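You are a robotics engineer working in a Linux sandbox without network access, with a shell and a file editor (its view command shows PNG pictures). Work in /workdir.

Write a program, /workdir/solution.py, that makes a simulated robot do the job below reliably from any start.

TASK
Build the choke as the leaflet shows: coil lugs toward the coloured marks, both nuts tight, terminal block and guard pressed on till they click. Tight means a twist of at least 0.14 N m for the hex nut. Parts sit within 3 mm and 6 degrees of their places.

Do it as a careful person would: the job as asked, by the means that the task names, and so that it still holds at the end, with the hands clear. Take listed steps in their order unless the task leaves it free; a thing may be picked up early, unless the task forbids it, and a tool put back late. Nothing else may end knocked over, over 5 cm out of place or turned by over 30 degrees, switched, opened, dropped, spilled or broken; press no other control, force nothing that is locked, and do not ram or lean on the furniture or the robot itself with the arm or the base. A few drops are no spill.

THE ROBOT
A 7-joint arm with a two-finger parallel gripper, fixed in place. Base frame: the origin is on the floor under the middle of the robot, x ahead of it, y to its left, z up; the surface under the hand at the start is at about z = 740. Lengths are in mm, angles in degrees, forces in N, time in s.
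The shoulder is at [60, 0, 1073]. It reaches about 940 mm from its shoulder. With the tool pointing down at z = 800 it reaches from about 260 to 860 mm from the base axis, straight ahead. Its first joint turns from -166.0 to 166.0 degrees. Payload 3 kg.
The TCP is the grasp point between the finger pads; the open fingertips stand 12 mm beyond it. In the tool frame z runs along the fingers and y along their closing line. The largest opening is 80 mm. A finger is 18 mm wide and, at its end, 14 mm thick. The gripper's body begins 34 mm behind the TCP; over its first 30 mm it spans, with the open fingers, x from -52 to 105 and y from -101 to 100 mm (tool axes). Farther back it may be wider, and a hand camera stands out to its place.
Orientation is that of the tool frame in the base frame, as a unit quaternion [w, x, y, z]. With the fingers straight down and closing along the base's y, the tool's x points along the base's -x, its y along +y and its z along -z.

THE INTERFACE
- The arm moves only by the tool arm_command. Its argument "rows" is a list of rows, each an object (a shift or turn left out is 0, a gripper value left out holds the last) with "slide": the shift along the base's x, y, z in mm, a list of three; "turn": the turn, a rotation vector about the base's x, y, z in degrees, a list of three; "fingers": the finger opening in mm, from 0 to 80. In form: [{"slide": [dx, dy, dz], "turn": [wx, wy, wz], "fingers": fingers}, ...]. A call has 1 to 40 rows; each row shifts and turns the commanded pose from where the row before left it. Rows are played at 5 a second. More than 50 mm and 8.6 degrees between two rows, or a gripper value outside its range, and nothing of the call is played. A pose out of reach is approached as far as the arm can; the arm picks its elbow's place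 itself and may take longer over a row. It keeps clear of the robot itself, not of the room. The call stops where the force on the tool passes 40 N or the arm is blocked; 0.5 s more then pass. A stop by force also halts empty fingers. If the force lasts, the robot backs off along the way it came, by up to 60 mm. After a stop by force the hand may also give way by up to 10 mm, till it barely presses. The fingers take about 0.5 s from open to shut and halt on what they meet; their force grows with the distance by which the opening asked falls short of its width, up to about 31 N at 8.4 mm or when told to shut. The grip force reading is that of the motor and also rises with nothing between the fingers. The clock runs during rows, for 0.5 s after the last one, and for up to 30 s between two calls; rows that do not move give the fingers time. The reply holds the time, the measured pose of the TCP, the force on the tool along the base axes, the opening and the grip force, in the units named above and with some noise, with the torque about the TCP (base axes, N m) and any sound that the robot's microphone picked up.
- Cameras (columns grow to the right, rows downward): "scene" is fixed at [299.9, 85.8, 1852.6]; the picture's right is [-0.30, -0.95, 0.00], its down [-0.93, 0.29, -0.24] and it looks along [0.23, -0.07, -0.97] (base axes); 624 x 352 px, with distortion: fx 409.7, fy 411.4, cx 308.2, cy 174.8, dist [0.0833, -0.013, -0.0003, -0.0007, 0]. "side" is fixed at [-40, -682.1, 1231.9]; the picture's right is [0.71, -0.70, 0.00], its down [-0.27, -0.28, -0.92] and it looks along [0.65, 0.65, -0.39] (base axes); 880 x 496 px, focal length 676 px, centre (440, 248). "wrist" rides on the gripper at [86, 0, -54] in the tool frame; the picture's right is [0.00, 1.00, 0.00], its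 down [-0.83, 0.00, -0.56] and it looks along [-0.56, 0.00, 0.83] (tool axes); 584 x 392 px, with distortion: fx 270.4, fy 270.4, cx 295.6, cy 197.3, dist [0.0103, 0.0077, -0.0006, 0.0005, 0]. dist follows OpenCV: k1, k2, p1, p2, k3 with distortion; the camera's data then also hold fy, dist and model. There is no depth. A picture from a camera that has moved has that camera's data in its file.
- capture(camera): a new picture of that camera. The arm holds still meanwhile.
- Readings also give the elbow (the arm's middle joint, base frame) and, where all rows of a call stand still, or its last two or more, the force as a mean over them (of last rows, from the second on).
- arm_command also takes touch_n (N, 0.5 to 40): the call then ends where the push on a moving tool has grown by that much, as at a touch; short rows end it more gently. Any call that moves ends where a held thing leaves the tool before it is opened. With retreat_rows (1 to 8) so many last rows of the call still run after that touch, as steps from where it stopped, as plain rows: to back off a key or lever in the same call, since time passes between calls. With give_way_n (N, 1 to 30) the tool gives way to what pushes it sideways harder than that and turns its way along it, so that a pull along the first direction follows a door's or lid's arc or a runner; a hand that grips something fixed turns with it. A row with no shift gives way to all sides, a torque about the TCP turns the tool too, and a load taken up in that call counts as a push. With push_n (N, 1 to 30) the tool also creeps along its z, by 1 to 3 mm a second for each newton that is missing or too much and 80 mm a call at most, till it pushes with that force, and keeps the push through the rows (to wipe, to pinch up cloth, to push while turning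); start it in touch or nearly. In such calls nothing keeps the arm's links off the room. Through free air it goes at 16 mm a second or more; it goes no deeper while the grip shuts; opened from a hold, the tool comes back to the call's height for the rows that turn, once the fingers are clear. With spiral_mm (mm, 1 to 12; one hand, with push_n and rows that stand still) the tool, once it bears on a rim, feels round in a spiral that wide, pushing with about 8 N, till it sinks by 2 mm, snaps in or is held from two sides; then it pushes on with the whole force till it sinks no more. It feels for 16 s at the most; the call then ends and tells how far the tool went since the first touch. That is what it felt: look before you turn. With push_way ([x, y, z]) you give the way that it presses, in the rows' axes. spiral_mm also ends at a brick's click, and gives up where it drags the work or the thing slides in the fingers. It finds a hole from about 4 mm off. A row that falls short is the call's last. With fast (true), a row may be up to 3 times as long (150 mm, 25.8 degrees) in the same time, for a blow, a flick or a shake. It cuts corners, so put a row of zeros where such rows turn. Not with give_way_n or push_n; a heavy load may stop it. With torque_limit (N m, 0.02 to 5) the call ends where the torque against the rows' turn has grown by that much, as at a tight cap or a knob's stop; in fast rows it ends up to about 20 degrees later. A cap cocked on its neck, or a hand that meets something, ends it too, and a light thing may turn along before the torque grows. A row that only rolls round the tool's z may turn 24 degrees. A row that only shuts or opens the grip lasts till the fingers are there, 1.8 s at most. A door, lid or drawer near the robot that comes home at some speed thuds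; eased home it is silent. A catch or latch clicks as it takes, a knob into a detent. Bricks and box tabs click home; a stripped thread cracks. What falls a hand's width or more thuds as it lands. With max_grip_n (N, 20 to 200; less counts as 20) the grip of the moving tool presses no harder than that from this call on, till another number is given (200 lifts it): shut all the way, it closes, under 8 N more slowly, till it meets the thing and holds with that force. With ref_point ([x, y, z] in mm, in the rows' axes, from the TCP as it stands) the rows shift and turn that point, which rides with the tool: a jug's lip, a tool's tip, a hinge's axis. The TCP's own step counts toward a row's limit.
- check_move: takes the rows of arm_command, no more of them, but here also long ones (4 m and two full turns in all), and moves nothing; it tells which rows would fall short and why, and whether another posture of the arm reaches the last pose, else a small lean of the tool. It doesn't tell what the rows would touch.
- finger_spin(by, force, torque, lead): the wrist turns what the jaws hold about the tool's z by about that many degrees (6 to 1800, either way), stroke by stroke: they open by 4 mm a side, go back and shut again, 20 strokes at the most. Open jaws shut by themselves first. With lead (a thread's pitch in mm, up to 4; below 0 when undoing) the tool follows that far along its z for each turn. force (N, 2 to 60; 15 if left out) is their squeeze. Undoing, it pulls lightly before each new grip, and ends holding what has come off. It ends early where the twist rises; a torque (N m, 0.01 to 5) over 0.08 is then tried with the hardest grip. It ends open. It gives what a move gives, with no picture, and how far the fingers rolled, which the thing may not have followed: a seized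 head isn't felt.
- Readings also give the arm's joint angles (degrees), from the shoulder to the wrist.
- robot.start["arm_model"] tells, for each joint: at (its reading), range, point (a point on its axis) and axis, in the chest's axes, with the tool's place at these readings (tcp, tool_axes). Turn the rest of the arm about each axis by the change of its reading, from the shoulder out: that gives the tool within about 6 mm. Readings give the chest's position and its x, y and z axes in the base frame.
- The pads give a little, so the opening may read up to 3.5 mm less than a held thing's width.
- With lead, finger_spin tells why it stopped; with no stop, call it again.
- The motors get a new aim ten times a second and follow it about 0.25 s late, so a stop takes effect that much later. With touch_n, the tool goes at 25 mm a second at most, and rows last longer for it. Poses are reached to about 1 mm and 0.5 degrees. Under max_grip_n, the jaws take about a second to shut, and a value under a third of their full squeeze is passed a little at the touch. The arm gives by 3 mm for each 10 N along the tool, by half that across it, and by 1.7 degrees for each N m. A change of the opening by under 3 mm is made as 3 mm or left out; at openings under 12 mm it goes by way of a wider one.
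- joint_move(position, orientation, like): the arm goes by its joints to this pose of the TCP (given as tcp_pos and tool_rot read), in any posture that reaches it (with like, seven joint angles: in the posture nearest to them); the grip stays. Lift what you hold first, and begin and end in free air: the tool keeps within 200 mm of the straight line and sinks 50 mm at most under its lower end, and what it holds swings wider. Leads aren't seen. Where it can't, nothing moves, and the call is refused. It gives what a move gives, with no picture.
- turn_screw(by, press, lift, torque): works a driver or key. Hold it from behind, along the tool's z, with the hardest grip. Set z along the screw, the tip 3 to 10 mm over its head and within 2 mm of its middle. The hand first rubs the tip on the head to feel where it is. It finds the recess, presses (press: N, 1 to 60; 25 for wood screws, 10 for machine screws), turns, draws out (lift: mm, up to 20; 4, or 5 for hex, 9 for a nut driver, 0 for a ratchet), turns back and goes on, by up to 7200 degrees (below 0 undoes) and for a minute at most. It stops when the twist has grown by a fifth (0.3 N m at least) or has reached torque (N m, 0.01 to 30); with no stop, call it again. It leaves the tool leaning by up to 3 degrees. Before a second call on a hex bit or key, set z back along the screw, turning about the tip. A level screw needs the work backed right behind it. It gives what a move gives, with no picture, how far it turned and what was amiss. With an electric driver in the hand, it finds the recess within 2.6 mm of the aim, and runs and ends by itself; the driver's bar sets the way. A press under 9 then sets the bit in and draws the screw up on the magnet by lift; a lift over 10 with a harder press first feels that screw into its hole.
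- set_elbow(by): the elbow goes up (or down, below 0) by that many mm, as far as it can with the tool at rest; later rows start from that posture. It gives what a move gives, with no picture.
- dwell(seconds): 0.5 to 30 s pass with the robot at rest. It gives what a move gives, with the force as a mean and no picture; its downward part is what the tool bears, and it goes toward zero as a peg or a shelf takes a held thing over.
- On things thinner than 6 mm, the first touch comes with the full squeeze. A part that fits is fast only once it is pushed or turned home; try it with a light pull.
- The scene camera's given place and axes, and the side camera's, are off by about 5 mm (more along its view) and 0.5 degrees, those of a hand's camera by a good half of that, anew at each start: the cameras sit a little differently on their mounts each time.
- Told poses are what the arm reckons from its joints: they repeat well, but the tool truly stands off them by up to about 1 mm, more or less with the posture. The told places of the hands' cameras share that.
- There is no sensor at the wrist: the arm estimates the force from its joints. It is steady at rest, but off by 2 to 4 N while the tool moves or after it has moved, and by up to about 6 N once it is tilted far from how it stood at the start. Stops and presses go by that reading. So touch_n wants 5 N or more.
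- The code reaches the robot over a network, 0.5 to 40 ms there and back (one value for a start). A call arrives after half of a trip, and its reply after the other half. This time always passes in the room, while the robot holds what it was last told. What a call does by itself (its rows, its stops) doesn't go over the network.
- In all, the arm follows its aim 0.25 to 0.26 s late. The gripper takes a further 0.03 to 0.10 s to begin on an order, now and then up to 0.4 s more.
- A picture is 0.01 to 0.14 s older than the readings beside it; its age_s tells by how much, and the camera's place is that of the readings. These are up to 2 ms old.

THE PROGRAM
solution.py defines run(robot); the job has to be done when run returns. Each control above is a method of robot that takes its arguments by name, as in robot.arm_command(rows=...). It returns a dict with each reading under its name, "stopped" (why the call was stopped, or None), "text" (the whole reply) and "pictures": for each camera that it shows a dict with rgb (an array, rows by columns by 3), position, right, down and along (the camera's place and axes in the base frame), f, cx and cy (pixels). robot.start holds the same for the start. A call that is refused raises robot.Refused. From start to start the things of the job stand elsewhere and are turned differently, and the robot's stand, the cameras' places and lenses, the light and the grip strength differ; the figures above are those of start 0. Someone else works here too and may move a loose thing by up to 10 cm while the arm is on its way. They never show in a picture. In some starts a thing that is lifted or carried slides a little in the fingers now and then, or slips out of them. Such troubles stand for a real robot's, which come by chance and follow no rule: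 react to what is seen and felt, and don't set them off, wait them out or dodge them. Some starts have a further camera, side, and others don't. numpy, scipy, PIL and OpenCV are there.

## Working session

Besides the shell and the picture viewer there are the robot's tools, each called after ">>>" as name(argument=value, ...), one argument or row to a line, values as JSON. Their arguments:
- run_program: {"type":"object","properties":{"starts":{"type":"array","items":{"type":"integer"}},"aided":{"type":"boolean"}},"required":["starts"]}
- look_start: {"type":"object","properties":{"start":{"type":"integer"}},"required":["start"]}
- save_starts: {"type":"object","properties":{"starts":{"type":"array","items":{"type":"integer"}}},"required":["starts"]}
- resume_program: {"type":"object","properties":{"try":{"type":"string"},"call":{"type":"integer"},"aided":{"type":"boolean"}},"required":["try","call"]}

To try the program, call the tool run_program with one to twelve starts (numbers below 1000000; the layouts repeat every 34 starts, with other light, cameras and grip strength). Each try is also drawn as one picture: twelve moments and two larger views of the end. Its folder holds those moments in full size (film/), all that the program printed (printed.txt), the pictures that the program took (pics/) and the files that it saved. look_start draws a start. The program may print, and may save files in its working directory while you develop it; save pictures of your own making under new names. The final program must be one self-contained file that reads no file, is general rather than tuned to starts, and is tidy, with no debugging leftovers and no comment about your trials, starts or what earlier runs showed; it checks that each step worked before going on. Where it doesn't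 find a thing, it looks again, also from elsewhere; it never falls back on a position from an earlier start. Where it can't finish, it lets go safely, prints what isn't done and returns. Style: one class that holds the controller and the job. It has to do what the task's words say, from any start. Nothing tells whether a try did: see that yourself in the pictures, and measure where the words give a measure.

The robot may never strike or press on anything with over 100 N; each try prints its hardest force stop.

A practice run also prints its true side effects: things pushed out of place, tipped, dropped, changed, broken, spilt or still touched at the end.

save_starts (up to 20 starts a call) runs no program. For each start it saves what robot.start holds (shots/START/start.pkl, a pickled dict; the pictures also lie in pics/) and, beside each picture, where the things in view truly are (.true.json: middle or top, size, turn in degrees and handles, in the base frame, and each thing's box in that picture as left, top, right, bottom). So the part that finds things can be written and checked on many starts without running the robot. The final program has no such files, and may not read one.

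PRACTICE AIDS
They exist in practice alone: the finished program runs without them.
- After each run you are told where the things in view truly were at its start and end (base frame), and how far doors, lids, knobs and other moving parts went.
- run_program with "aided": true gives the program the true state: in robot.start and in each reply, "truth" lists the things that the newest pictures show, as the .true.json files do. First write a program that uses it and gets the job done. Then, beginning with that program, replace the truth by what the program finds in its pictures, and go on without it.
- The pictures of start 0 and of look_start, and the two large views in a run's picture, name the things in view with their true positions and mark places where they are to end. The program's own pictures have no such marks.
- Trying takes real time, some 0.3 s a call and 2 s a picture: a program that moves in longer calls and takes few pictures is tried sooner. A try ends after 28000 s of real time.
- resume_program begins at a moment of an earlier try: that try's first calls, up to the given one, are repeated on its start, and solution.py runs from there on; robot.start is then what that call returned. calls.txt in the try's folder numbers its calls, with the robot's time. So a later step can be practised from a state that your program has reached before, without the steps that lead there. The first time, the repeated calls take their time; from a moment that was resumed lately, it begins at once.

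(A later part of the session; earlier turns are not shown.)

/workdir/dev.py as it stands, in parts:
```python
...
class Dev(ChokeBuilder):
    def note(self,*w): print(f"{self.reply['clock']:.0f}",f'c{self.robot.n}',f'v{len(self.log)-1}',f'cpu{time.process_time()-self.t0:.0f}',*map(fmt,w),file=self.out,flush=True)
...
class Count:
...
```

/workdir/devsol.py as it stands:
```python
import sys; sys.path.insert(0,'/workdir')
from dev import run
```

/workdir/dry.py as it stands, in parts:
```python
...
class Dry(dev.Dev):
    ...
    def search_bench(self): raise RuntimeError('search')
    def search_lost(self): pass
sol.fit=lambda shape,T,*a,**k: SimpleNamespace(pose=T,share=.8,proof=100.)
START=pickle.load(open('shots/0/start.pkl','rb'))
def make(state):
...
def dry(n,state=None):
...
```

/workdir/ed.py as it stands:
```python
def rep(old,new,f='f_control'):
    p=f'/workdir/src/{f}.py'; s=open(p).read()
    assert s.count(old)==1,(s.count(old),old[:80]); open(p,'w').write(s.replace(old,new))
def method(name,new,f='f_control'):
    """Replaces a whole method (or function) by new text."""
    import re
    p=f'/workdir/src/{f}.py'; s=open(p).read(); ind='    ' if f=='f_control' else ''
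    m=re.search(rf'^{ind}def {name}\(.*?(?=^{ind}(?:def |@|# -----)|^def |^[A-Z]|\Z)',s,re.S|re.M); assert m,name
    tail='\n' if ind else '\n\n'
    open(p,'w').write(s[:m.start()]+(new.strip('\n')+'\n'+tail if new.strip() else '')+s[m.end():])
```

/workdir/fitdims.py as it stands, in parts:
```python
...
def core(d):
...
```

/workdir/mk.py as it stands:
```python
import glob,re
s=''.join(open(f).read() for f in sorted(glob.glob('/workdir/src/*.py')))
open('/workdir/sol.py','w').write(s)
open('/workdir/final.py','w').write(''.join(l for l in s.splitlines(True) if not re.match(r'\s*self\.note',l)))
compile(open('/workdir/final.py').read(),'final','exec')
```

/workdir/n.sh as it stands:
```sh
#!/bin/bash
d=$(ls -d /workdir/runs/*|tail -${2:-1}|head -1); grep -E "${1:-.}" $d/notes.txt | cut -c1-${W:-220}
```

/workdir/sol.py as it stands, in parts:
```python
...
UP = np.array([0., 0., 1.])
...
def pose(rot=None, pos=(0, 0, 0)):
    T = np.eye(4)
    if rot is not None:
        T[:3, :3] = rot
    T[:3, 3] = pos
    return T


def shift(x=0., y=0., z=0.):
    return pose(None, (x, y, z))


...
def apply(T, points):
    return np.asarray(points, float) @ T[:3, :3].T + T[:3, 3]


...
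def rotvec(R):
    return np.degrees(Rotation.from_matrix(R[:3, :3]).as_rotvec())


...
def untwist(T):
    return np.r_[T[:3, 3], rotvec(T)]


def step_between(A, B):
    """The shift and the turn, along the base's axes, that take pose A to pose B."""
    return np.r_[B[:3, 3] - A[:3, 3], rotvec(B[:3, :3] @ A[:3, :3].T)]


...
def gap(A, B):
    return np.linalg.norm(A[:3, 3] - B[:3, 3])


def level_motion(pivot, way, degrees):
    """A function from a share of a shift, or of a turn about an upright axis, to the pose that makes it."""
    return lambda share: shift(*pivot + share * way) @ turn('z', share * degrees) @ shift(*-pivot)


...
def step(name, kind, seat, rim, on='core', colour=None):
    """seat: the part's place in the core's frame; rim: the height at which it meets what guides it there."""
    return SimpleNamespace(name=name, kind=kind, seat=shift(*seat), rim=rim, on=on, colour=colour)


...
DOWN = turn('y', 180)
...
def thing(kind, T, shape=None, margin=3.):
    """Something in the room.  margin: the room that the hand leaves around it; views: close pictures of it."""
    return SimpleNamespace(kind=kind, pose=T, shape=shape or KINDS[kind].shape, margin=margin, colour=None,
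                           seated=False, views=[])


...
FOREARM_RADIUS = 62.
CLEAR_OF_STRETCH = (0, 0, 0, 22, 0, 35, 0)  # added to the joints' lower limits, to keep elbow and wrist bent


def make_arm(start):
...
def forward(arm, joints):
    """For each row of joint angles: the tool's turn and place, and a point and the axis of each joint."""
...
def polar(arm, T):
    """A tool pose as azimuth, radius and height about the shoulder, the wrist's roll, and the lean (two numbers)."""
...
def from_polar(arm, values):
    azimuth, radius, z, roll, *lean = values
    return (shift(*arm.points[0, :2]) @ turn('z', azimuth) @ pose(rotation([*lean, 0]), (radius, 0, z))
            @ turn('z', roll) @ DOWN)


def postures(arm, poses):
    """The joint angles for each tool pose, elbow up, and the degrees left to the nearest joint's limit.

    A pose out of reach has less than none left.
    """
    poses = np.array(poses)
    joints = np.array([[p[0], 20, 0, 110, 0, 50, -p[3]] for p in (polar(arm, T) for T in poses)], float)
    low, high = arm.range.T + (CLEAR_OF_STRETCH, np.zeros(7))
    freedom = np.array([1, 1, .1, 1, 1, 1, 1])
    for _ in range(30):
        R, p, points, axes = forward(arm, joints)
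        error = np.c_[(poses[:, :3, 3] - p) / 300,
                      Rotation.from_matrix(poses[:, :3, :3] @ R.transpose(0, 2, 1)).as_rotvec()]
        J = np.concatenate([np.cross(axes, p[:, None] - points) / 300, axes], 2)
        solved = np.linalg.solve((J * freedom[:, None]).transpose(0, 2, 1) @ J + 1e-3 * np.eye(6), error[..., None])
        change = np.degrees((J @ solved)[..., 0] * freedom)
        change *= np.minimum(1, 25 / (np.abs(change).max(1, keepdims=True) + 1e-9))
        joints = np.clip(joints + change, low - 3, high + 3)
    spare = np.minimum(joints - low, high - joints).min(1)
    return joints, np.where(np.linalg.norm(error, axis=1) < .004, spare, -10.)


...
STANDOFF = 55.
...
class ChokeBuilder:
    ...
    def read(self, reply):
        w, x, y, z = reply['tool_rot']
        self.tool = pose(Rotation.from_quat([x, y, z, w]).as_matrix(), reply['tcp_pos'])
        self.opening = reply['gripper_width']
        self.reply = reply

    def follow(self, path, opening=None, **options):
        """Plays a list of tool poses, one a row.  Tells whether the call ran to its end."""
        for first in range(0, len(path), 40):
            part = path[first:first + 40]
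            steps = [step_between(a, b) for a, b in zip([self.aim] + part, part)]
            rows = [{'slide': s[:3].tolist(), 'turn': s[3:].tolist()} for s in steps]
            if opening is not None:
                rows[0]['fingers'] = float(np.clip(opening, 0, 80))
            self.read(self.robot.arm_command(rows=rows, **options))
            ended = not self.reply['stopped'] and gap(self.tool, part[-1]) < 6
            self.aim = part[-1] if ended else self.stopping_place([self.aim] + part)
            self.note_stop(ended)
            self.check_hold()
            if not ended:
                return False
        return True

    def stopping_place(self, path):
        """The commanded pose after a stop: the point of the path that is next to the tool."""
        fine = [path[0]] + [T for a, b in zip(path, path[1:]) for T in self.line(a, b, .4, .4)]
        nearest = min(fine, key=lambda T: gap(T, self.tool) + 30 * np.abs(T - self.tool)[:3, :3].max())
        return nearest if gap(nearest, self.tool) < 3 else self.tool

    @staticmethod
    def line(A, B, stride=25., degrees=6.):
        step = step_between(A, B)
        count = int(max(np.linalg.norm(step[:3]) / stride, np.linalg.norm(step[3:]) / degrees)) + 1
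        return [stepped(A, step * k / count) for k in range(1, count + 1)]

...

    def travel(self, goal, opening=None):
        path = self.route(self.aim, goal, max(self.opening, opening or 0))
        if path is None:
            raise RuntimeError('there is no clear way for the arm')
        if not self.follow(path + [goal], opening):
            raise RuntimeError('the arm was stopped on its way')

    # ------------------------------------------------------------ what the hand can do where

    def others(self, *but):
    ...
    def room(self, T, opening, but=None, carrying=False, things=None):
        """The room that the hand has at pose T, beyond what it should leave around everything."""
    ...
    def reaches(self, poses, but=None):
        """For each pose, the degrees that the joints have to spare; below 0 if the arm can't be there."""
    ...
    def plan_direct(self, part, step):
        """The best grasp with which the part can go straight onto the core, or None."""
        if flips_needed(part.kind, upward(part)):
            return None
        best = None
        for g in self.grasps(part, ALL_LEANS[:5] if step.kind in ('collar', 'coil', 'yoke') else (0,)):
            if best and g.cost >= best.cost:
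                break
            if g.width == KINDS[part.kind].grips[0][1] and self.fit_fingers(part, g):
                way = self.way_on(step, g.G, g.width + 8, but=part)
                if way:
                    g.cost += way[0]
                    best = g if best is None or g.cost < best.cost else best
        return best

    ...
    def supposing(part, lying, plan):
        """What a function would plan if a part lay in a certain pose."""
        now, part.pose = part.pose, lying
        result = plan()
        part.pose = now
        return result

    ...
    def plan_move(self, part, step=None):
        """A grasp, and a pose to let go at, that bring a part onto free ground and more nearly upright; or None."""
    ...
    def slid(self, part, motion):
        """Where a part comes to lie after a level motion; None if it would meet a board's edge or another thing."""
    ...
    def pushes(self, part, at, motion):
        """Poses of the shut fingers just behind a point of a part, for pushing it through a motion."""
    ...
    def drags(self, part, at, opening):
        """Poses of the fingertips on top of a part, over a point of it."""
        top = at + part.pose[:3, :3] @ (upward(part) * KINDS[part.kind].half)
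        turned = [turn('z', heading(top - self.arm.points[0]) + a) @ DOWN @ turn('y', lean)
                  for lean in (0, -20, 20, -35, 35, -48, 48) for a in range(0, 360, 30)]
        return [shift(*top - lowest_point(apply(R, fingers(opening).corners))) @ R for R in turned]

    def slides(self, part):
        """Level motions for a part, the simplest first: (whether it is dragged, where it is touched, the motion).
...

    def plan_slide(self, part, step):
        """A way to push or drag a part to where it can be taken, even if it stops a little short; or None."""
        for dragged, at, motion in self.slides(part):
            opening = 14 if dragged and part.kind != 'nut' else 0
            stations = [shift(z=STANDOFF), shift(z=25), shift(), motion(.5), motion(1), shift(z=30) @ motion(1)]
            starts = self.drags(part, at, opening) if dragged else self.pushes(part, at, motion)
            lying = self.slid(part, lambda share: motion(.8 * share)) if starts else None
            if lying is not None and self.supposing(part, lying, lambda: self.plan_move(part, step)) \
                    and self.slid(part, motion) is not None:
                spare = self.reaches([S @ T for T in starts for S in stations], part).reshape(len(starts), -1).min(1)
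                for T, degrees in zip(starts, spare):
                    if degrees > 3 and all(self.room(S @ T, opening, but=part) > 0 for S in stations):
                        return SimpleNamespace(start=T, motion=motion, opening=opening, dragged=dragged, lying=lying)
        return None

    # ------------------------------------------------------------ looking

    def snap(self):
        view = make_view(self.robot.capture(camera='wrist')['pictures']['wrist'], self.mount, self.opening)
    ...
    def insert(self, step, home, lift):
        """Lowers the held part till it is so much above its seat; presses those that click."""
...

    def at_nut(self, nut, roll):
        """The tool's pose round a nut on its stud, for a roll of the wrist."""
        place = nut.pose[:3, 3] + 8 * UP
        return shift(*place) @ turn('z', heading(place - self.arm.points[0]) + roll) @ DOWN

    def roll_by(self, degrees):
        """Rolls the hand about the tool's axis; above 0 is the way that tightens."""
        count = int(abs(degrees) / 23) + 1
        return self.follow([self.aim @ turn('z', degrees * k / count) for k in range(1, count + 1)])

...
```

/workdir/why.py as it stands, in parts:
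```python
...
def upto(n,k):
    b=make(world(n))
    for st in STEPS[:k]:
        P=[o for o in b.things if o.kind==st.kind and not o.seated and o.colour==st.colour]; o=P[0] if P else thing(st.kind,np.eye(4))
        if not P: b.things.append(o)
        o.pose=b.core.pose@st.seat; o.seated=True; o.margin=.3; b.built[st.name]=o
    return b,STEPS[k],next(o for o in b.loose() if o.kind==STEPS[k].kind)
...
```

```bash
cd /workdir && ./n.sh
```

```text
2 c1 v-1 cpu0 (25 330 1050 0) True [ 30. -39.  -5. 158.  -3.  61.   3.] [-0.1 -0.3  0.  -0.   0.  -0.2] model [16.] [-2.  3. -0.]
5 c2 v-1 cpu0 (25 276 950 0) True [ 54. -48. -38. 173. -35.  53.  25.] [ 0.1 -0.  -0.3 -0.   0.  -0.2] model [-1.] [-1. -0.  0.]
6 c3 v-1 cpu0 (25 276 910 0) True [ 66. -47. -57. 174. -52.  50.  35.] [ 0.3 -0.6 -0.2 -0.   0.  -0.2] model [-10.] [-2.  2. -0.]
8 c4 v-1 cpu0 stop None [309.8 116.8 887.7] (-1.80 0.20 1.20) (70.50 -43.10 -63.40 173.70 -57.90 46.20 38.00)
8 c4 v-1 cpu0 (25 276 876 0) False [ 70. -43. -63. 174. -58.  46.  38.] [-0.3  0.1 11.7 -0.   0.  -0.2] model [-10.] [-2.  0.  1.]
10 c5 v-1 cpu0 [  70.  -43.  -63.  174.  -58.   46. -113.] [-0.6  0.3 -0.  -0.1 -0.1  0.4]
11 c6 v-1 cpu0 [ 70. -43. -63. 174. -57.  46. -32.] [-0.3 -0.2  0.2 -0.   0.  -0.5]
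12 c7 v-1 cpu0 [ 70. -43. -63. 174. -58.  46.  48.] [-0.3 -0.1  0.2 -0.1 -0.1 -0.4]
14 c8 v-1 cpu0 [ 69. -41. -61. 174. -55.  44. 119.] [ 1.5 -0.   0.3 -0.3  0.   6.7]
17 c10 v-1 cpu0 [  70.  -43.  -63.  174.  -57.   46. -120.] [ 1.4  0.3 -0.   0.2 -0.   7.5]
18 c11 v-1 cpu0 [ 70. -42. -62. 174. -57.  45. -40.] [ 1.6  0.1 -0.   0.2 -0.2  6.7]
20 c12 v-1 cpu0 [ 69. -41. -61. 174. -55.  44.  39.] [ 1.6  0.2  0.3 -0.2 -0.   6.7]
21 c13 v-1 cpu0 [ 69. -40. -61. 174. -55.  44. 119.] [ 1.5  0.1  0.3 -0.3  0.   6.8]
23 c15 v-1 cpu0 stop None [310.3 116.  887.4] (-1.70 -1.80 0.90) (69.90 -42.40 -62.90 173.80 -57.30 45.50 30.30)
23 c15 v-1 cpu0 (25 250 876 0) False [ 70. -42. -63. 174. -57.  46.  30.] [23.7 10.2 11.4 -0.   0.   6.9] model [-10.] [-2. -2.  1.]
24 c16 v-1 cpu0 stop None [310.3 116.1 887.2] (-0.70 -0.40 1.40) (69.90 -42.40 -62.90 173.80 -57.30 45.50 30.30)
24 c16 v-1 cpu0 (25 220 876 0) False [ 70. -42. -63. 174. -57.  46.  30.] [50.9 23.  11.2 -0.   0.   6.9] model [-10.] [-1. -0.  1.]
26 c17 v-1 cpu0 (25 276 950 0) True [ 66. -56. -51. 172. -48.  61.  27.] [ 0.4 -0.7 -0.2 -0.   0.   6.9] model [-1.] [1. 1. 1.]
28 c18 v-1 cpu0 (25 400 950 0) True [ 90. -33. -68. 152. -41.  50.  23.] [ 1.1 -0.4 -0.2 -0.   0.   6.9] model [20.] [-2.  1. -0.]
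30 c19 v-1 cpu0 (25 400 830 0) True [ 128.  -22. -113.  152.  -49.   27.   28.] [ 0.9 -0.4  0.1 -0.   0.   6.9] model [16.] [-4.  0.  1.]
32 c20 v-1 cpu0 (25 330 830 0) True [105. -15. -93. 165. -48.  21.  26.] [ 0.9 -1.1 -0.1 -0.   0.   6.9] model [6.] [-2.  2.  1.]
34 c21 v-1 cpu0 (25 280 830 0) True [ 77. -14. -67. 174. -48.  17.  25.] [ 1.  -0.6  0.  -0.   0.   6.9] model [-3.] [0. 1. 1.]
35 c22 v-1 cpu0 stop None [314.9 117.9 830. ] (0.10 1.00 0.90) (76.60 -13.80 -67.30 173.70 -48.10 17.20 24.70)
35 c22 v-1 cpu0 (25 240 830 0) False [ 77. -14. -67. 174. -48.  17.  25.] [37.4 16.4  0.  -0.   0.   6.9] model [-10.] [0. 1. 1.]
38 c23 v-1 cpu0 (25 400 950 0) True [ 83. -26. -60. 153. -32.  46.  17.] [ 0.9 -0.4 -0.2 -0.   0.   6.9] model [20.] [-2.  0.  2.]
```

```bash
cd /workdir && cat > x.py <<'E'
import sys; sys.path.insert(0,'/workdir')
from dev import *
def run(robot):
    b=Dev(Count(robot)); b.out=open('notes.txt','w'); b.log=[]; b.states={}; b.t0=time.process_time()
    J=lambda:(np.array(b.reply['joint angles']).round(),np.array(b.reply['elbow']).round(),step_between(b.aim,b.tool).round(1))
    def go(az,r,z,roll,stride=20):
        T=from_polar(b.arm,[az,r,z,roll,0,0])
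        ok=b.follow(b.line(b.aim,T,stride)+[T,T])
        b.note((az,r,z,roll),ok,*J(),'model',postures(b.arm,[T])[1].round())
    def el(by):
        try: b.read(b.robot.set_elbow(by=by)); b.note('elbow',by,*J(),b.reply['stopped'],b.reply['text'][-120:])
        except robot.Refused as e: b.note('refused',e)
    go(25,340,950,0); el(-100); go(25,276,950,0); el(-60); go(25,276,876,0,6)
    b.roll_by(-100); b.note(*J()); b.roll_by(140); b.note(*J()); b.roll_by(-40)
    go(25,276,950,0); el(300); go(25,400,950,0); el(300); el(300); go(25,276,950,0); el(-60); go(25,276,876,0,6); el(-60); go(25,250,876,0,6); go(25,400,950,0); el(400)
E
cp x.py solution.py
```

```text
(no output)
```

>>> run_program(
  starts=[14],
)

```text
start 14: the program ran to its end; ended at 35 s after 20 calls; force stops 0; side effects: none; picture: runs/019_start14/film.png
truly, at the start (base frame, mm): choke core middle [421.0, -118.0, 808.0], turned 168.0 degrees; insulating collar middle [361.0, 243.0, 752.0], turned -141.0 degrees; insulating collar middle [489.0, 183.0, 752.0], turned -70.0 degrees; choke coil middle [635.0, 140.0, 767.0], turned 80.0 degrees; insulating collar middle [291.0, 80.0, 749.0], turned 117.0 degrees; insulating collar middle [604.0, -31.0, 744.0], turned -83.0 degrees; choke coil middle [626.0, 226.0, 769.0], turned -122.0 degrees; insulating collar middle [453.0, 269.0, 752.0], turned 36.0 degrees; insulating collar middle [528.0, 425.0, 744.0], turned 128.0 degrees; choke coil middle [527.0, 59.0, 769.0], turned -111.0 degrees; iron yoke middle [639.0, -222.0, 757.0], turned -101.0 degrees; clamp bar middle [685.0, -377.0, 753.0], turned 164.0 degrees; hex nut middle [483.0, -378.0, 754.0], turned -148.0 degrees; hex nut middle [401.0, -461.0,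 754.0], turned 35.0 degrees; terminal block middle [390.0, -557.0, 752.0], turned 168.0 degrees; terminal guard middle [570.0, -252.0, 755.0], turned 79.0 degrees
truly, at the end (base frame, mm): choke core middle [421.0, -118.0, 808.0], turned 168.0 degrees; insulating collar middle [361.0, 243.0, 752.0], turned -141.0 degrees; insulating collar middle [489.0, 183.0, 752.0], turned -70.0 degrees; choke coil middle [635.0, 140.0, 767.0], turned 80.0 degrees; insulating collar middle [291.0, 80.0, 749.0], turned 117.0 degrees; insulating collar middle [604.0, -31.0, 744.0], turned -83.0 degrees; choke coil middle [626.0, 226.0, 769.0], turned -122.0 degrees; insulating collar middle [453.0, 269.0, 752.0], turned 36.0 degrees; insulating collar middle [528.0, 425.0, 744.0], turned 128.0 degrees; choke coil middle [527.0, 59.0, 769.0], turned -111.0 degrees; iron yoke middle [639.0, -222.0, 757.0], turned -101.0 degrees; clamp bar middle [685.0, -377.0, 753.0], turned 164.0 degrees; hex nut middle [483.0, -378.0, 754.0], turned -148.0 degrees; hex nut middle [401.0, -461.0, 754.0], turned 35.0 degrees; terminal block middle [390.0, -557.0, 752.0], turned 168.0 degrees; terminal guard middle [570.0, -252.0, 755.0], turned 79.0 degrees
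```

```bash
cd /workdir && W=300 ./n.sh
```

```text
3 c1 v-1 cpu0 (25 340 950 0) True [ 29. -26.  -5. 165.  -3.  41.   2.] [   9.  -37. 1393.] [-0.2 -0.5 -0.1  0.1 -0.1  0.2] model [9.]
5 c2 v-1 cpu0 elbow -100 [ 85. -53. -66. 160. -55.  63.  40.] [ 116. -237. 1291.] [ 0.3 -0.8 -0.3  0.1 -0.1  0.1] None 5.9, -237.0, 1291.0] chest position: [0.1, -0.0, 1073.1] chest axes: [[1.0, 0.0, 0.0], [0.0, 1.0, 0.0], [0.0, 0.0, 1.0]]
6 c3 v-1 cpu0 (25 276 950 0) True [ 73. -63. -58. 171. -55.  68.  39.] [  48. -272. 1254.] [ 0.7 -1.2 -0.4  0.1 -0.1  0.1] model [-1.]
8 c4 v-1 cpu0 elbow -60 [ 80. -74. -65. 170. -62.  79.  45.] [  80. -303. 1192.] [ 0.4 -1.  -0.4  0.1 -0.1  0.1] None 303.1, 1192.1] chest position: [0.1, 0.1, 1073.1] chest axes: [[1.0, 0.0, -0.0001], [0.0, 1.0, 0.0], [0.0001, 0.0, 1.0]]
11 c5 v-1 cpu0 stop None [310.2 116.3 887.6] (-0.50 -0.70 1.10) (70.40 -43.10 -63.60 173.70 -58.10 46.10 37.50)
11 c5 v-1 cpu0 (25 276 876 0) False [ 70. -43. -64. 174. -58.  46.  38.] [  66. -203. 1329.] [ 0.1 -0.4 -0.2  0.1 -0.1  0.1] model [-10.]
13 c6 v-1 cpu0 [ 71. -43. -64. 174. -58.  46. -63.] [  67. -203. 1329.] [-0.2 -0.3 -0.1  0.1  0.1  0.5]
15 c7 v-1 cpu0 [ 70. -43. -63. 174. -58.  46.  78.] [  64. -200. 1331.] [-0.3 -1.1 -0.2 -0.2 -0.3 -0.4]
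17 c9 v-1 cpu0 (25 276 950 0) True [ 66. -57. -52. 172. -48.  62.  34.] [  25. -242. 1290.] [-0.1 -1.3  0.5 -0.1 -0.1 -0. ] model [-1.]
18 c10 v-1 cpu0 elbow 300 [ 54. -47. -37. 174. -34.  53.  24.] [ -12. -181. 1335.] [ 0.1 -1.   0.6 -0.1 -0.1 -0. ] None  row 1 chest position: [-0.0, 0.1, 1073.1] chest axes: [[1.0, 0.0, -0.0001], [0.0, 1.0, 0.0001], [0.0001, -0.0001, 1.0]]
21 c11 v-1 cpu0 (25 400 950 0) True [ 69. -20. -46. 154. -21.  42.  16.] [  96.  -71. 1390.] [ 0.3 -1.1  0.5  0.  -0.2 -0. ] model [20.]
22 c12 v-1 cpu0 elbow 300 [ 58. -17. -35. 154. -15.  41.  11.] [  85.  -48. 1395.] [ 0.3 -1.   0.5  0.  -0.2 -0. ] None s the arm can: row 1 chest position: [-0.0, 0.1, 1073.1] chest axes: [[1.0, 0.0, 0.0], [0.0, 1.0, 0.0], [0.0, 0.0, 1.0]]
23 c13 v-1 cpu0 elbow 300 [ 58. -17. -35. 154. -15.  41.  11.] [  85.  -48. 1395.] [ 0.3 -1.   0.6  0.  -0.2 -0. ] None s the arm can: row 1 chest position: [-0.0, 0.1, 1073.1] chest axes: [[1.0, 0.0, 0.0], [0.0, 1.0, 0.0], [0.0, 0.0, 1.0]]
25 c14 v-1 cpu0 (25 276 950 0) True [ 51. -46. -34. 174. -32.  52.  22.] [ -17. -171. 1340.] [ 0.5 -1.   0.1  0.  -0.2 -0. ] model [-1.]
26 c15 v-1 cpu0 elbow -60 [ 67. -57. -52. 172. -49.  62.  35.] [  28. -244. 1288.] [ 0.7 -1.3  0.1  0.  -0.2 -0. ] None 44.0, 1288.0] chest position: [0.1, -0.0, 1073.1] chest axes: [[1.0, 0.0, 0.0], [0.0, 1.0, 0.0001], [0.0, -0.0001, 1.0]]
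29 c16 v-1 cpu0 stop None [310.1 115.7 891.1] (-2.20 0.00 0.80) (70.40 -44.80 -63.40 173.70 -58.40 47.90 38.10)
29 c16 v-1 cpu0 (25 276 876 0) False [ 70. -45. -63. 174. -58.  48.  38.] [  64. -210. 1323.] [-0.  -1.  -0.1 -0.1 -0.1 -0. ] model [-10.]
30 c17 v-1 cpu0 elbow -60 [ 70. -45. -64. 174. -58.  48.  38.] [  64. -209. 1324.] [-0.  -1.1 -0.6 -0.1 -0.1 -0. ] None s the arm can: row 1 chest position: [-0.0, 0.1, 1073.1] chest axes: [[1.0, 0.0, 0.0], [0.0, 1.0, 0.0], [0.0, 0.0, 1.0]]
31 c18 v-1 cpu0 stop None [310.1 115.6 890.6] (-0.60 0.40 -0.30) (70.40 -44.70 -63.50 173.70 -58.50 47.70 38.10)
31 c18 v-1 cpu0 (25 250 876 0) False [ 70. -45. -64. 174. -58.  48.  38.] [  64. -209. 1324.] [ 0.6 -0.9 -0.2 -0.1 -0.1 -0. ] model [-10.]
33 c19 v-1 cpu0 (25 400 950 0) True [ 92. -36. -69. 151. -44.  52.  32.] [ 141. -158. 1347.] [ 0.5 -0.6  0.1  0.  -0.2 -0. ] model [20.]
35 c20 v-1 cpu0 elbow 400 [ 67. -19. -44. 154. -20.  42.  15.] [  94.  -65. 1391.] [ 0.2 -0.3 -0.2 -0.1 -0.1 -0. ] None s the arm can: row 1 chest position: [-0.0, 0.1, 1073.1] chest axes: [[1.0, 0.0, 0.0], [0.0, 1.0, 0.0], [0.0, 0.0, 1.0]]
```

```bash
cd /workdir && export OMP_NUM_THREADS=1 OPENBLAS_NUM_THREADS=1; cat > t4.py <<'E'
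from why import *
from scipy.optimize import least_squares
b,st,part=upto(14,12); arm=b.arm
def solve(T,q5,seed):
    def f(x):
        q=np.r_[x[:4],q5,x[4:]]; R,p,_,_=forward(arm,q[None]); return np.r_[(p[0]-T[:3,3])/3,rotvec(R[0]@T[:3,:3].T)]
    r=least_squares(f,seed); return r.x,np.abs(r.fun).max()
for r,z in ((276,876),(276,930),(200,800)):
  T=from_polar(arm,[0,r,z,0,0,0]); print(r,z)
  for sgn in (1,):
    x=np.array([-45,-43,63,174,46,-38.])
    for q5 in (58,65,72,80,90,100,115,130,150,164):
        x,e=solve(T,q5,x); q=np.r_[x[:4],q5,x[4:]]; P=forward(arm,q[None])[2][0]
        print('  ',q.round(),round(e,2),'elbow',P[3].round(),'wrist',P[5].round())
E
python t4.py
```

```text
276 876
   [-46. -38.  64. 174.  58.  41. -38.] 0.0 elbow [  -3.  172. 1343.] wrist [ 266.   54. 1083.]
   [-51. -45.  71. 173.  65.  48. -42.] 0.0 elbow [  -9.  209. 1314.] wrist [ 270.   59. 1083.]
   [-55. -55.  77. 172.  72.  58. -46.] 0.0 elbow [ -17.  251. 1267.] wrist [ 275.   63. 1083.]
   [-59. -71.  83. 171.  80.  73. -49.] 0.0 elbow [ -24.  295. 1184.] wrist [ 279.   67. 1083.]
   [-61. -97.  89. 171.  90.  97. -51.] 0.0 elbow [ -23.  314. 1038.] wrist [ 281.   69. 1083.]
   [ -60. -121.   95.  171.  100.  120.  -49.] 0.0 elbow [ -5. 272. 904.] wrist [ 279.   67. 1083.]
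   [ -53. -144.  106.  173.  115.  142.  -42.] 0.0 elbow [ 23. 180. 803.] wrist [ 270.   59. 1083.]
   [ -42. -155.  122.  175.  130.  152.  -32.] 0.0 elbow [ 37. 114. 768.] wrist [ 262.   47. 1083.]
   [ -24. -161.  146.  177.  150.  158.  -19.] 0.0 elbow [ 43.  58. 752.] wrist [ 253.   29. 1083.]
   [ -12. -162.  162.  178.  164.  160.  -10.] 0.0 elbow [ 45.  29. 748.] wrist [ 249.   16. 1083.]
276 930
   [-48. -60.  62. 172.  58.  64. -40.] 0.0 elbow [ -56.  238. 1264.] wrist [ 269.   57. 1137.]
   [-54. -70.  68. 171.  65.  74. -45.] 0.0 elbow [ -47.  277. 1209.] wrist [ 274.   62. 1137.]
   [-59. -84.  73. 170.  72.  87. -50.] 0.0 elbow [ -31.  309. 1130.] wrist [ 279.   67. 1137.]
   [ -65. -105.   77.  169.   80.  107.  -54.] 0.0 elbow [   4.  316. 1011.] wrist [ 284.   71. 1137.]
   [ -72. -133.   79.  168.   90.  134.  -56.] 0.0 elbow [ 64. 256. 870.] wrist [ 287.   73. 1137.]
   [ -80. -153.   77.  169.  100.  154.  -54.] 0.0 elbow [110. 170. 799.] wrist [ 284.   71. 1137.]
   [ -90. -168.   71.  171.  115.  168.  -45.] 0.0 elbow [138.  92. 769.] wrist [ 274.   62. 1137.]
   [-100. -174.   65.  173.  130.  173.  -34.] 0.0 elbow [145.  54. 762.] wrist [ 263.   50. 1137.]
   [-112. -178.   59.  175.  150.  176.  -20.] 0.0 elbow [146.  26. 759.] wrist [ 253.   31. 1137.]
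   [-124. -179.   51.  176.  164.  177.  -11.] 0.0 elbow [146.  13. 758.] wrist [ 249.   16. 1137.]
200 800
   [ 58.  -4. -37. 184.  58.  -3. -37.] 0.0 elbow [ 126.   13. 1393.] wrist [ 189.   53. 1007.]
   [ 59.  -3. -37. 183.  65.  -2. -42.] 0.0 elbow [ 128.   19. 1392.] wrist [ 195.   59. 1007.]
   [ 43.  -2. -19. 182.  72.  -1. -47.] 0.0 elbow [ 128.   28. 1391.] wrist [ 200.   65. 1007.]
   [-225.    3.  252.  180.   80.    3.  -53.] 0.0 elbow [ 123.   48. 1390.] wrist [ 207.   71. 1007.]
   [-240.   17.  272.  179.   90.   17.  -57.] 0.0 elbow [  84.  122. 1375.] wrist [ 212.   74. 1007.]
   [-233.   48.  280.  180.  100.   48.  -53.] 0.0 elbow [ -23.  244. 1274.] wrist [ 207.   71. 1007.]
   [-219.   85.  295.  183.  115.   87.  -42.] 0.0 elbow [-138.  259. 1064.] wrist [ 195.   59. 1007.]
   [-207.  103.  311.  185.  130.  106.  -31.] 0.0 elbow [-177.  190.  951.] wrist [ 185.   45. 1007.]
   [-194.  111.  332.  188.  150.  118.  -18.] 0.0 elbow [-192.  102.  891.] wrist [ 176.   27. 1007.]
   [-187.  113.  345.  188.  164.  121.   -9.] 0.0 elbow [-195.   52.  876.] wrist [ 173.   14. 1007.]
```

```bash
cd /workdir && export OMP_NUM_THREADS=1 OPENBLAS_NUM_THREADS=1; cat > t4.py <<'E'
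from why import *
b,st,part=upto(13,10)
for dragged,at,m in b.slides(part):
    if not dragged or np.linalg.norm(at-part.pose[:3,3])>1: continue
    ly=b.slid(part,lambda s:m(.8*s))
    if ly is None or not b.supposing(part,ly,lambda:b.plan_move(part,st)): continue
    print(untwist(inv(part.pose)@ly).round(), b.slid(part,m) is not None)
    stations=[shift(z=STANDOFF), shift(z=25), shift(), m(.5), m(1), shift(z=30) @ m(1)]
    for T in b.drags(part,at,14):
        sp=b.reaches([S@T for S in stations],part)
        if sp[2]>0: print(polar(b.arm,T).round(),sp.round(),[round(b.room(S@T,14,but=part)) for S in stations])
E
python t4.py
```

```text
[ 14. -55.   0.   0.   0.  28.] False
[ 26. 877. 763.   0.  -0. -35.] [17. 17. 15. 12. 20. 21.] [22, 16, -4, -4, -4, 17]
[ 26. 877. 763. 180.   0. -35.] [ 17.  17.  15. -10. -10. -10.] [22, 22, 7, 7, 7, 22]
[ 26. 874. 763.  30.  24. -42.] [19. 19. 16. 25. 27. 31.] [22, -3, -17, -17, -17, 2]
[ 26. 874. 763. -30. -24. -42.] [ 19.  19.  16. -10. -10. -10.] [8, 0, -17, -17, -17, 2]
[ 26. 874. 763. 150. -24. -42.] [ 19.  19.  16. -10. -10. -10.] [8, 2, -4, 2, 2, 22]
```

```bash
cd /workdir && export OMP_NUM_THREADS=1 OPENBLAS_NUM_THREADS=1; python - <<'E'
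from ed import *
method('plan_slide','''
    def plan_slide(self, part, step):
        """A way to push or drag a part to where it can be taken, even if it stops a little short; or None."""
        for dragged, at, motion in self.slides(part):
            opening = 14 if dragged and part.kind != 'nut' and motion(1)[0, 1] == 0 else 0
            starts = self.drags(part, at, opening) if dragged else self.pushes(part, at, motion)
            lying = self.slid(part, lambda share: motion(.8 * share)) if starts else None
            if (lying is None or not self.supposing(part, lying, lambda: self.plan_move(part, step))
                    or self.slid(part, lambda share: motion(.8 * share if dragged else share)) is None):
                continue
            hand = level_motion(at, apply(motion(1), at) - at, 0) if dragged else motion
            stations = [shift(z=STANDOFF), shift(z=25), shift(), hand(.5), hand(1), shift(z=30) @ hand(1)]
            spare = self.reaches([S @ T for T in starts for S in stations], part).reshape(len(starts), -1).min(1)
            for T, degrees in zip(starts, spare):
                if degrees > 3 and all(self.room(S @ T, opening, but=part) > 0 for S in stations):
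                    return SimpleNamespace(start=T, motion=hand, opening=opening, dragged=dragged, lying=lying)
        return None
''')
rep("""                    or self.slid(part, lambda share: motion(.8 * share if dragged else share)) is None):""",
"""                    or not dragged and self.slid(part, motion) is None):""")
rep("""CLEAR_OF_STRETCH = (0, 0, 0, 22, 0, 35, 0)  # added to the joints' lower limits, to keep elbow and wrist bent
""","""CLEAR_OF_STRETCH = (0, 0, 0, 22, 0, 35, 0)  # added to the joints' lower limits, to keep elbow and wrist bent
ELBOW_ASIDE = (0, 0, 0, 4, 0, 0, 0)  # added to the upper limits: the arm folds further by swinging its elbow aside
""",'e_arm')
rep("(CLEAR_OF_STRETCH, np.zeros(7))","(CLEAR_OF_STRETCH, ELBOW_ASIDE)",'e_arm')
rep("ALL_LEANS[:5] if step.kind in ('collar', 'coil', 'yoke') else (0,)):","ALL_LEANS[:5] if step.kind in ('collar', 'coil', 'yoke', 'nut') else (0,)):")
method('at_nut','''
    def at_nut(self, nut, roll):
        """The tool's pose round a nut on its stud, for a roll of the wrist.  It leans a little if the arm has to."""
        upright = polar(self.arm, shift(*nut.pose[:3, 3] + 8 * UP) @ DOWN)[:3]
        poses = [from_polar(self.arm, [*upright, roll, 0, lean]) for lean in (0, 1, 2, 3, 4, -2, -4)]
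        return next((T for T, spare in zip(poses, self.reaches(poses)) if spare > 1.5), poses[0])
''')
rep("""            ended = not self.reply['stopped'] and gap(self.tool, part[-1]) < 6
""","""            ended = not self.reply['stopped'] and np.linalg.norm(step_between(self.tool, part[-1])) < 6
""")
rep("""        return nearest if gap(nearest, self.tool) < 3 else self.tool
""","""        return nearest if np.linalg.norm(step_between(nearest, self.tool)) < 3 else self.tool
""")
rep("""    def travel(self, goal, opening=None):
""","""    def raise_elbow(self):
        \"\"\"Brings the elbow back up if it has swung aside.\"\"\"
        sunk = forward(self.arm, postures(self.arm, [self.tool])[0])[2][0, 3, 2] - self.reply['elbow'][2]
        if sunk > 15:
            self.read(self.robot.set_elbow(by=float(sunk)))
            self.note('elbow', sunk, self.reply['joint angles'])

    def travel(self, goal, opening=None):
""")
rep("""            raise RuntimeError('the arm was stopped on its way')
""","""            raise RuntimeError('the arm was stopped on its way')
        if self.reply['joint angles'][3] < self.arm.range[3, 1] - 10:
            self.raise_elbow()
""")
E
python - <<'E'
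s=open('/workdir/dry.py').read()
s=s.replace("    def search_lost(self): pass\n","    def search_lost(self): pass\n    def raise_elbow(self): pass\n")
open('/workdir/dry.py','w').write(s)
E
python mk.py; timeout 500 python dry.py 13,14 | cut -c1-250; python - <<'E'
from why import *
b,st,part=upto(14,12)
for z in (0,8,15):
    n=thing('nut',b.core.pose@st.seat@shift(z=z)); print(polar(b.arm,b.at_nut(n,30)).round(1))
E
```

```text
13: cpu 14 motion 437s setbacks 2 coil(48,55)
    FAIL clamp bar: the bar lies so that the hand cannot take it r=876 in core [388. 118.   4.] up [0. 0. 1.]
14: cpu 12 motion 512s setbacks 0 coil(48,0) collar(50,25) yoke(22,32) yoke(24,62)
[-20.5 276.2 873.8  30.    0.    3. ]
[-20.5 276.2 881.8  30.    0.    3. ]
[-20.5 276.2 888.8  30.    0.    3. ]
```

```bash
cd /workdir && export OMP_NUM_THREADS=1 OPENBLAS_NUM_THREADS=1; cat > t4.py <<'E'
from why import *
b,st,part=upto(13,10)
for dragged,at,m in b.slides(part):
    if not dragged: continue
    ly=b.slid(part,lambda s:m(.8*s))
    if ly is None or not b.supposing(part,ly,lambda:b.plan_move(part,st)): continue
    print(untwist(inv(part.pose)@ly).round(), np.linalg.norm(at-part.pose[:3,3]))
    m=level_motion(at, apply(m(1), at) - at, 0)
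    stations=[shift(z=STANDOFF), shift(z=25), shift(), m(.5), m(1), shift(z=30) @ m(1)]
    for T in b.drags(part,at,0):
        sp=b.reaches([S@T for S in stations],part)
        if sp[2]>0: print(polar(b.arm,T).round(),sp.round(),[round(b.room(S@T,0,but=part)) for S in stations],postures(b.arm,[m(1)@T])[0].round())
E
python t4.py
```

```text
[ 14. -55.   0.   0.   0.  28.] 76.69999999999999
[ 14. -55.   0.   0.   0.  28.] 0.0
[ 26. 877. 763.   0.  -0. -35.] [17. 17. 15.  7. -0.  1.] [22, 16, -4, -4, -4, 22] [[25. 64.  1. 80.  1.  2. -3.]]
[ 26. 877. 763. 180.   0. -35.] [17. 17. 15.  7. -0.  1.] [22, 22, 7, 7, 7, 22] [[  25.   64.    1.   80.    1.    2. -183.]]
[ 26. 874. 763.  30.  24. -42.] [19. 19. 16. 14. 12. 13.] [22, -3, -17, -17, -17, 2] [[  14.   65.   17.   73.   72.   14. -107.]]
[ 26. 874. 763. -30. -24. -42.] [19. 19. 16. 13.  9. 10.] [8, 0, -17, -17, -17, 2] [[ 38.  65. -19.  73. -72.  11. 107.]]
[ 26. 874. 763. 150. -24. -42.] [19. 19. 16. 13.  9. 10.] [8, 2, -4, 1, 2, 22] [[ 38.  65. -19.  73. -72.  11. -73.]]
```

```bash
cd /workdir && export OMP_NUM_THREADS=1 OPENBLAS_NUM_THREADS=1; python - <<'E'
from ed import *
rep("for lean in (0, -20, 20, -35, 35, -48, 48) for a in range(0, 360, 30)]","for lean in (0, -20, 20, -31, 31, -38, 38, -48, 48) for a in range(0, 360, 30)]")
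rep("""                if degrees > 3 and all(self.room(S @ T, opening, but=part) > 0 for S in stations):
                    return SimpleNamespace(start=T""","""                if degrees > 1 and all(self.room(S @ T, opening, but=part) > 0 for S in stations):
                    return SimpleNamespace(start=T""")
E
python mk.py; timeout 550 python dry.py all | cut -c1-250
```

```text
0: cpu 11 motion 464s setbacks 0 collar(50,0)
1: cpu 9 motion 459s setbacks 0 PUSH yoke bar(24,-10)
2: cpu 11 motion 444s setbacks 0 PUSH block
3: cpu 10 motion 534s setbacks 0 coil(48,-18) PUSH bar bar(24,18) guard(33,10)
4: cpu 7 motion 478s setbacks 0 coil(48,25) collar(50,0)
5: cpu 10 motion 493s setbacks 0 collar(50,-10) PUSH block block(32,32)
6: cpu 24 motion 558s setbacks 0 coil(59,-46) DRAG nut nut(15,-25) PUSH block block(32,-10) guard(33,39)
7: cpu 9 motion 447s setbacks 0 block(32,10)
8: cpu 13 motion 541s setbacks 0 collar(52,-25) collar(50,0) yoke(22,32) yoke(24,-62) guard(33,10)
9: cpu 12 motion 472s setbacks 0 coil(48,0) block(32,25)
10: cpu 11 motion 471s setbacks 0 collar(50,0) bar(24,-25)
11: cpu 10 motion 491s setbacks 0 coil(48,0) bar(24,10)
12: cpu 8 motion 490s setbacks 0 block(32,-32) guard(33,46)
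13: cpu 13 motion 498s setbacks 0 coil(48,55) DRAG bar bar(24,32)
14: cpu 13 motion 512s setbacks 0 coil(48,0) collar(50,25) yoke(22,32) yoke(24,62)
15: cpu 11 motion 573s setbacks 0 coil(59,-25) collar(50,0) bar(24,-18) PUSH block block(32,39) guard(33,-25)
16: cpu 10 motion 543s setbacks 0 coil(59,-25) coil(48,0) collar(50,32) guard(33,46)
17: cpu 11 motion 457s setbacks 0 PUSH yoke guard(33,18)
18: TIMEOUT
19: cpu 10 motion 464s setbacks 0 
20: cpu 7 motion 447s setbacks 2 coil(48,10) block(32,-18)
    FAIL nut at the red end: search
21: cpu 11 motion 492s setbacks 0 collar(50,39) block(32,18)
22: cpu 14 motion 525s setbacks 2 coil(59,25) yoke(22,-32) yoke(24,-62) bar(24,18) nut(15,32)
    FAIL upper collar at the red mark: search
23: cpu 10 motion 489s setbacks 0 PUSH block block(32,25) guard(33,10)
24: cpu 10 motion 435s setbacks 0 
25: cpu 13 motion 521s setbacks 0 coil(48,0) collar(50,25) collar(50,-10) PUSH block guard(33,-25)
26: cpu 11 motion 506s setbacks 0 coil(59,-25) DRAG collar collar(50,0) guard(33,10)
27: cpu 14 motion 563s setbacks 0 coil(59,18) PUSH block block(32,-18) PUSH guard guard(33,-32)
28: cpu 15 motion 483s setbacks 2 PUSH bar bar(24,39) nut(15,32) guard(33,-18)
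    FAIL upper collar at the red mark: search
29: cpu 10 motion 496s setbacks 0 yoke(22,32) yoke(24,62)
30: cpu 12 motion 463s setbacks 0 nut(15,-32) PUSH block
31: cpu 13 motion 516s setbacks 0 coil(48,-10) collar(50,0) PUSH bar guard(33,25)
32: cpu 19 motion 517s setbacks 0 coil(48,0) nut(15,-25) DRAG block block(32,18)
33: cpu 7 motion 451s setbacks 0 collar(50,0)
```

```bash
cd /workdir
cp devsol.py solution.py
```

```text
(no output)
```

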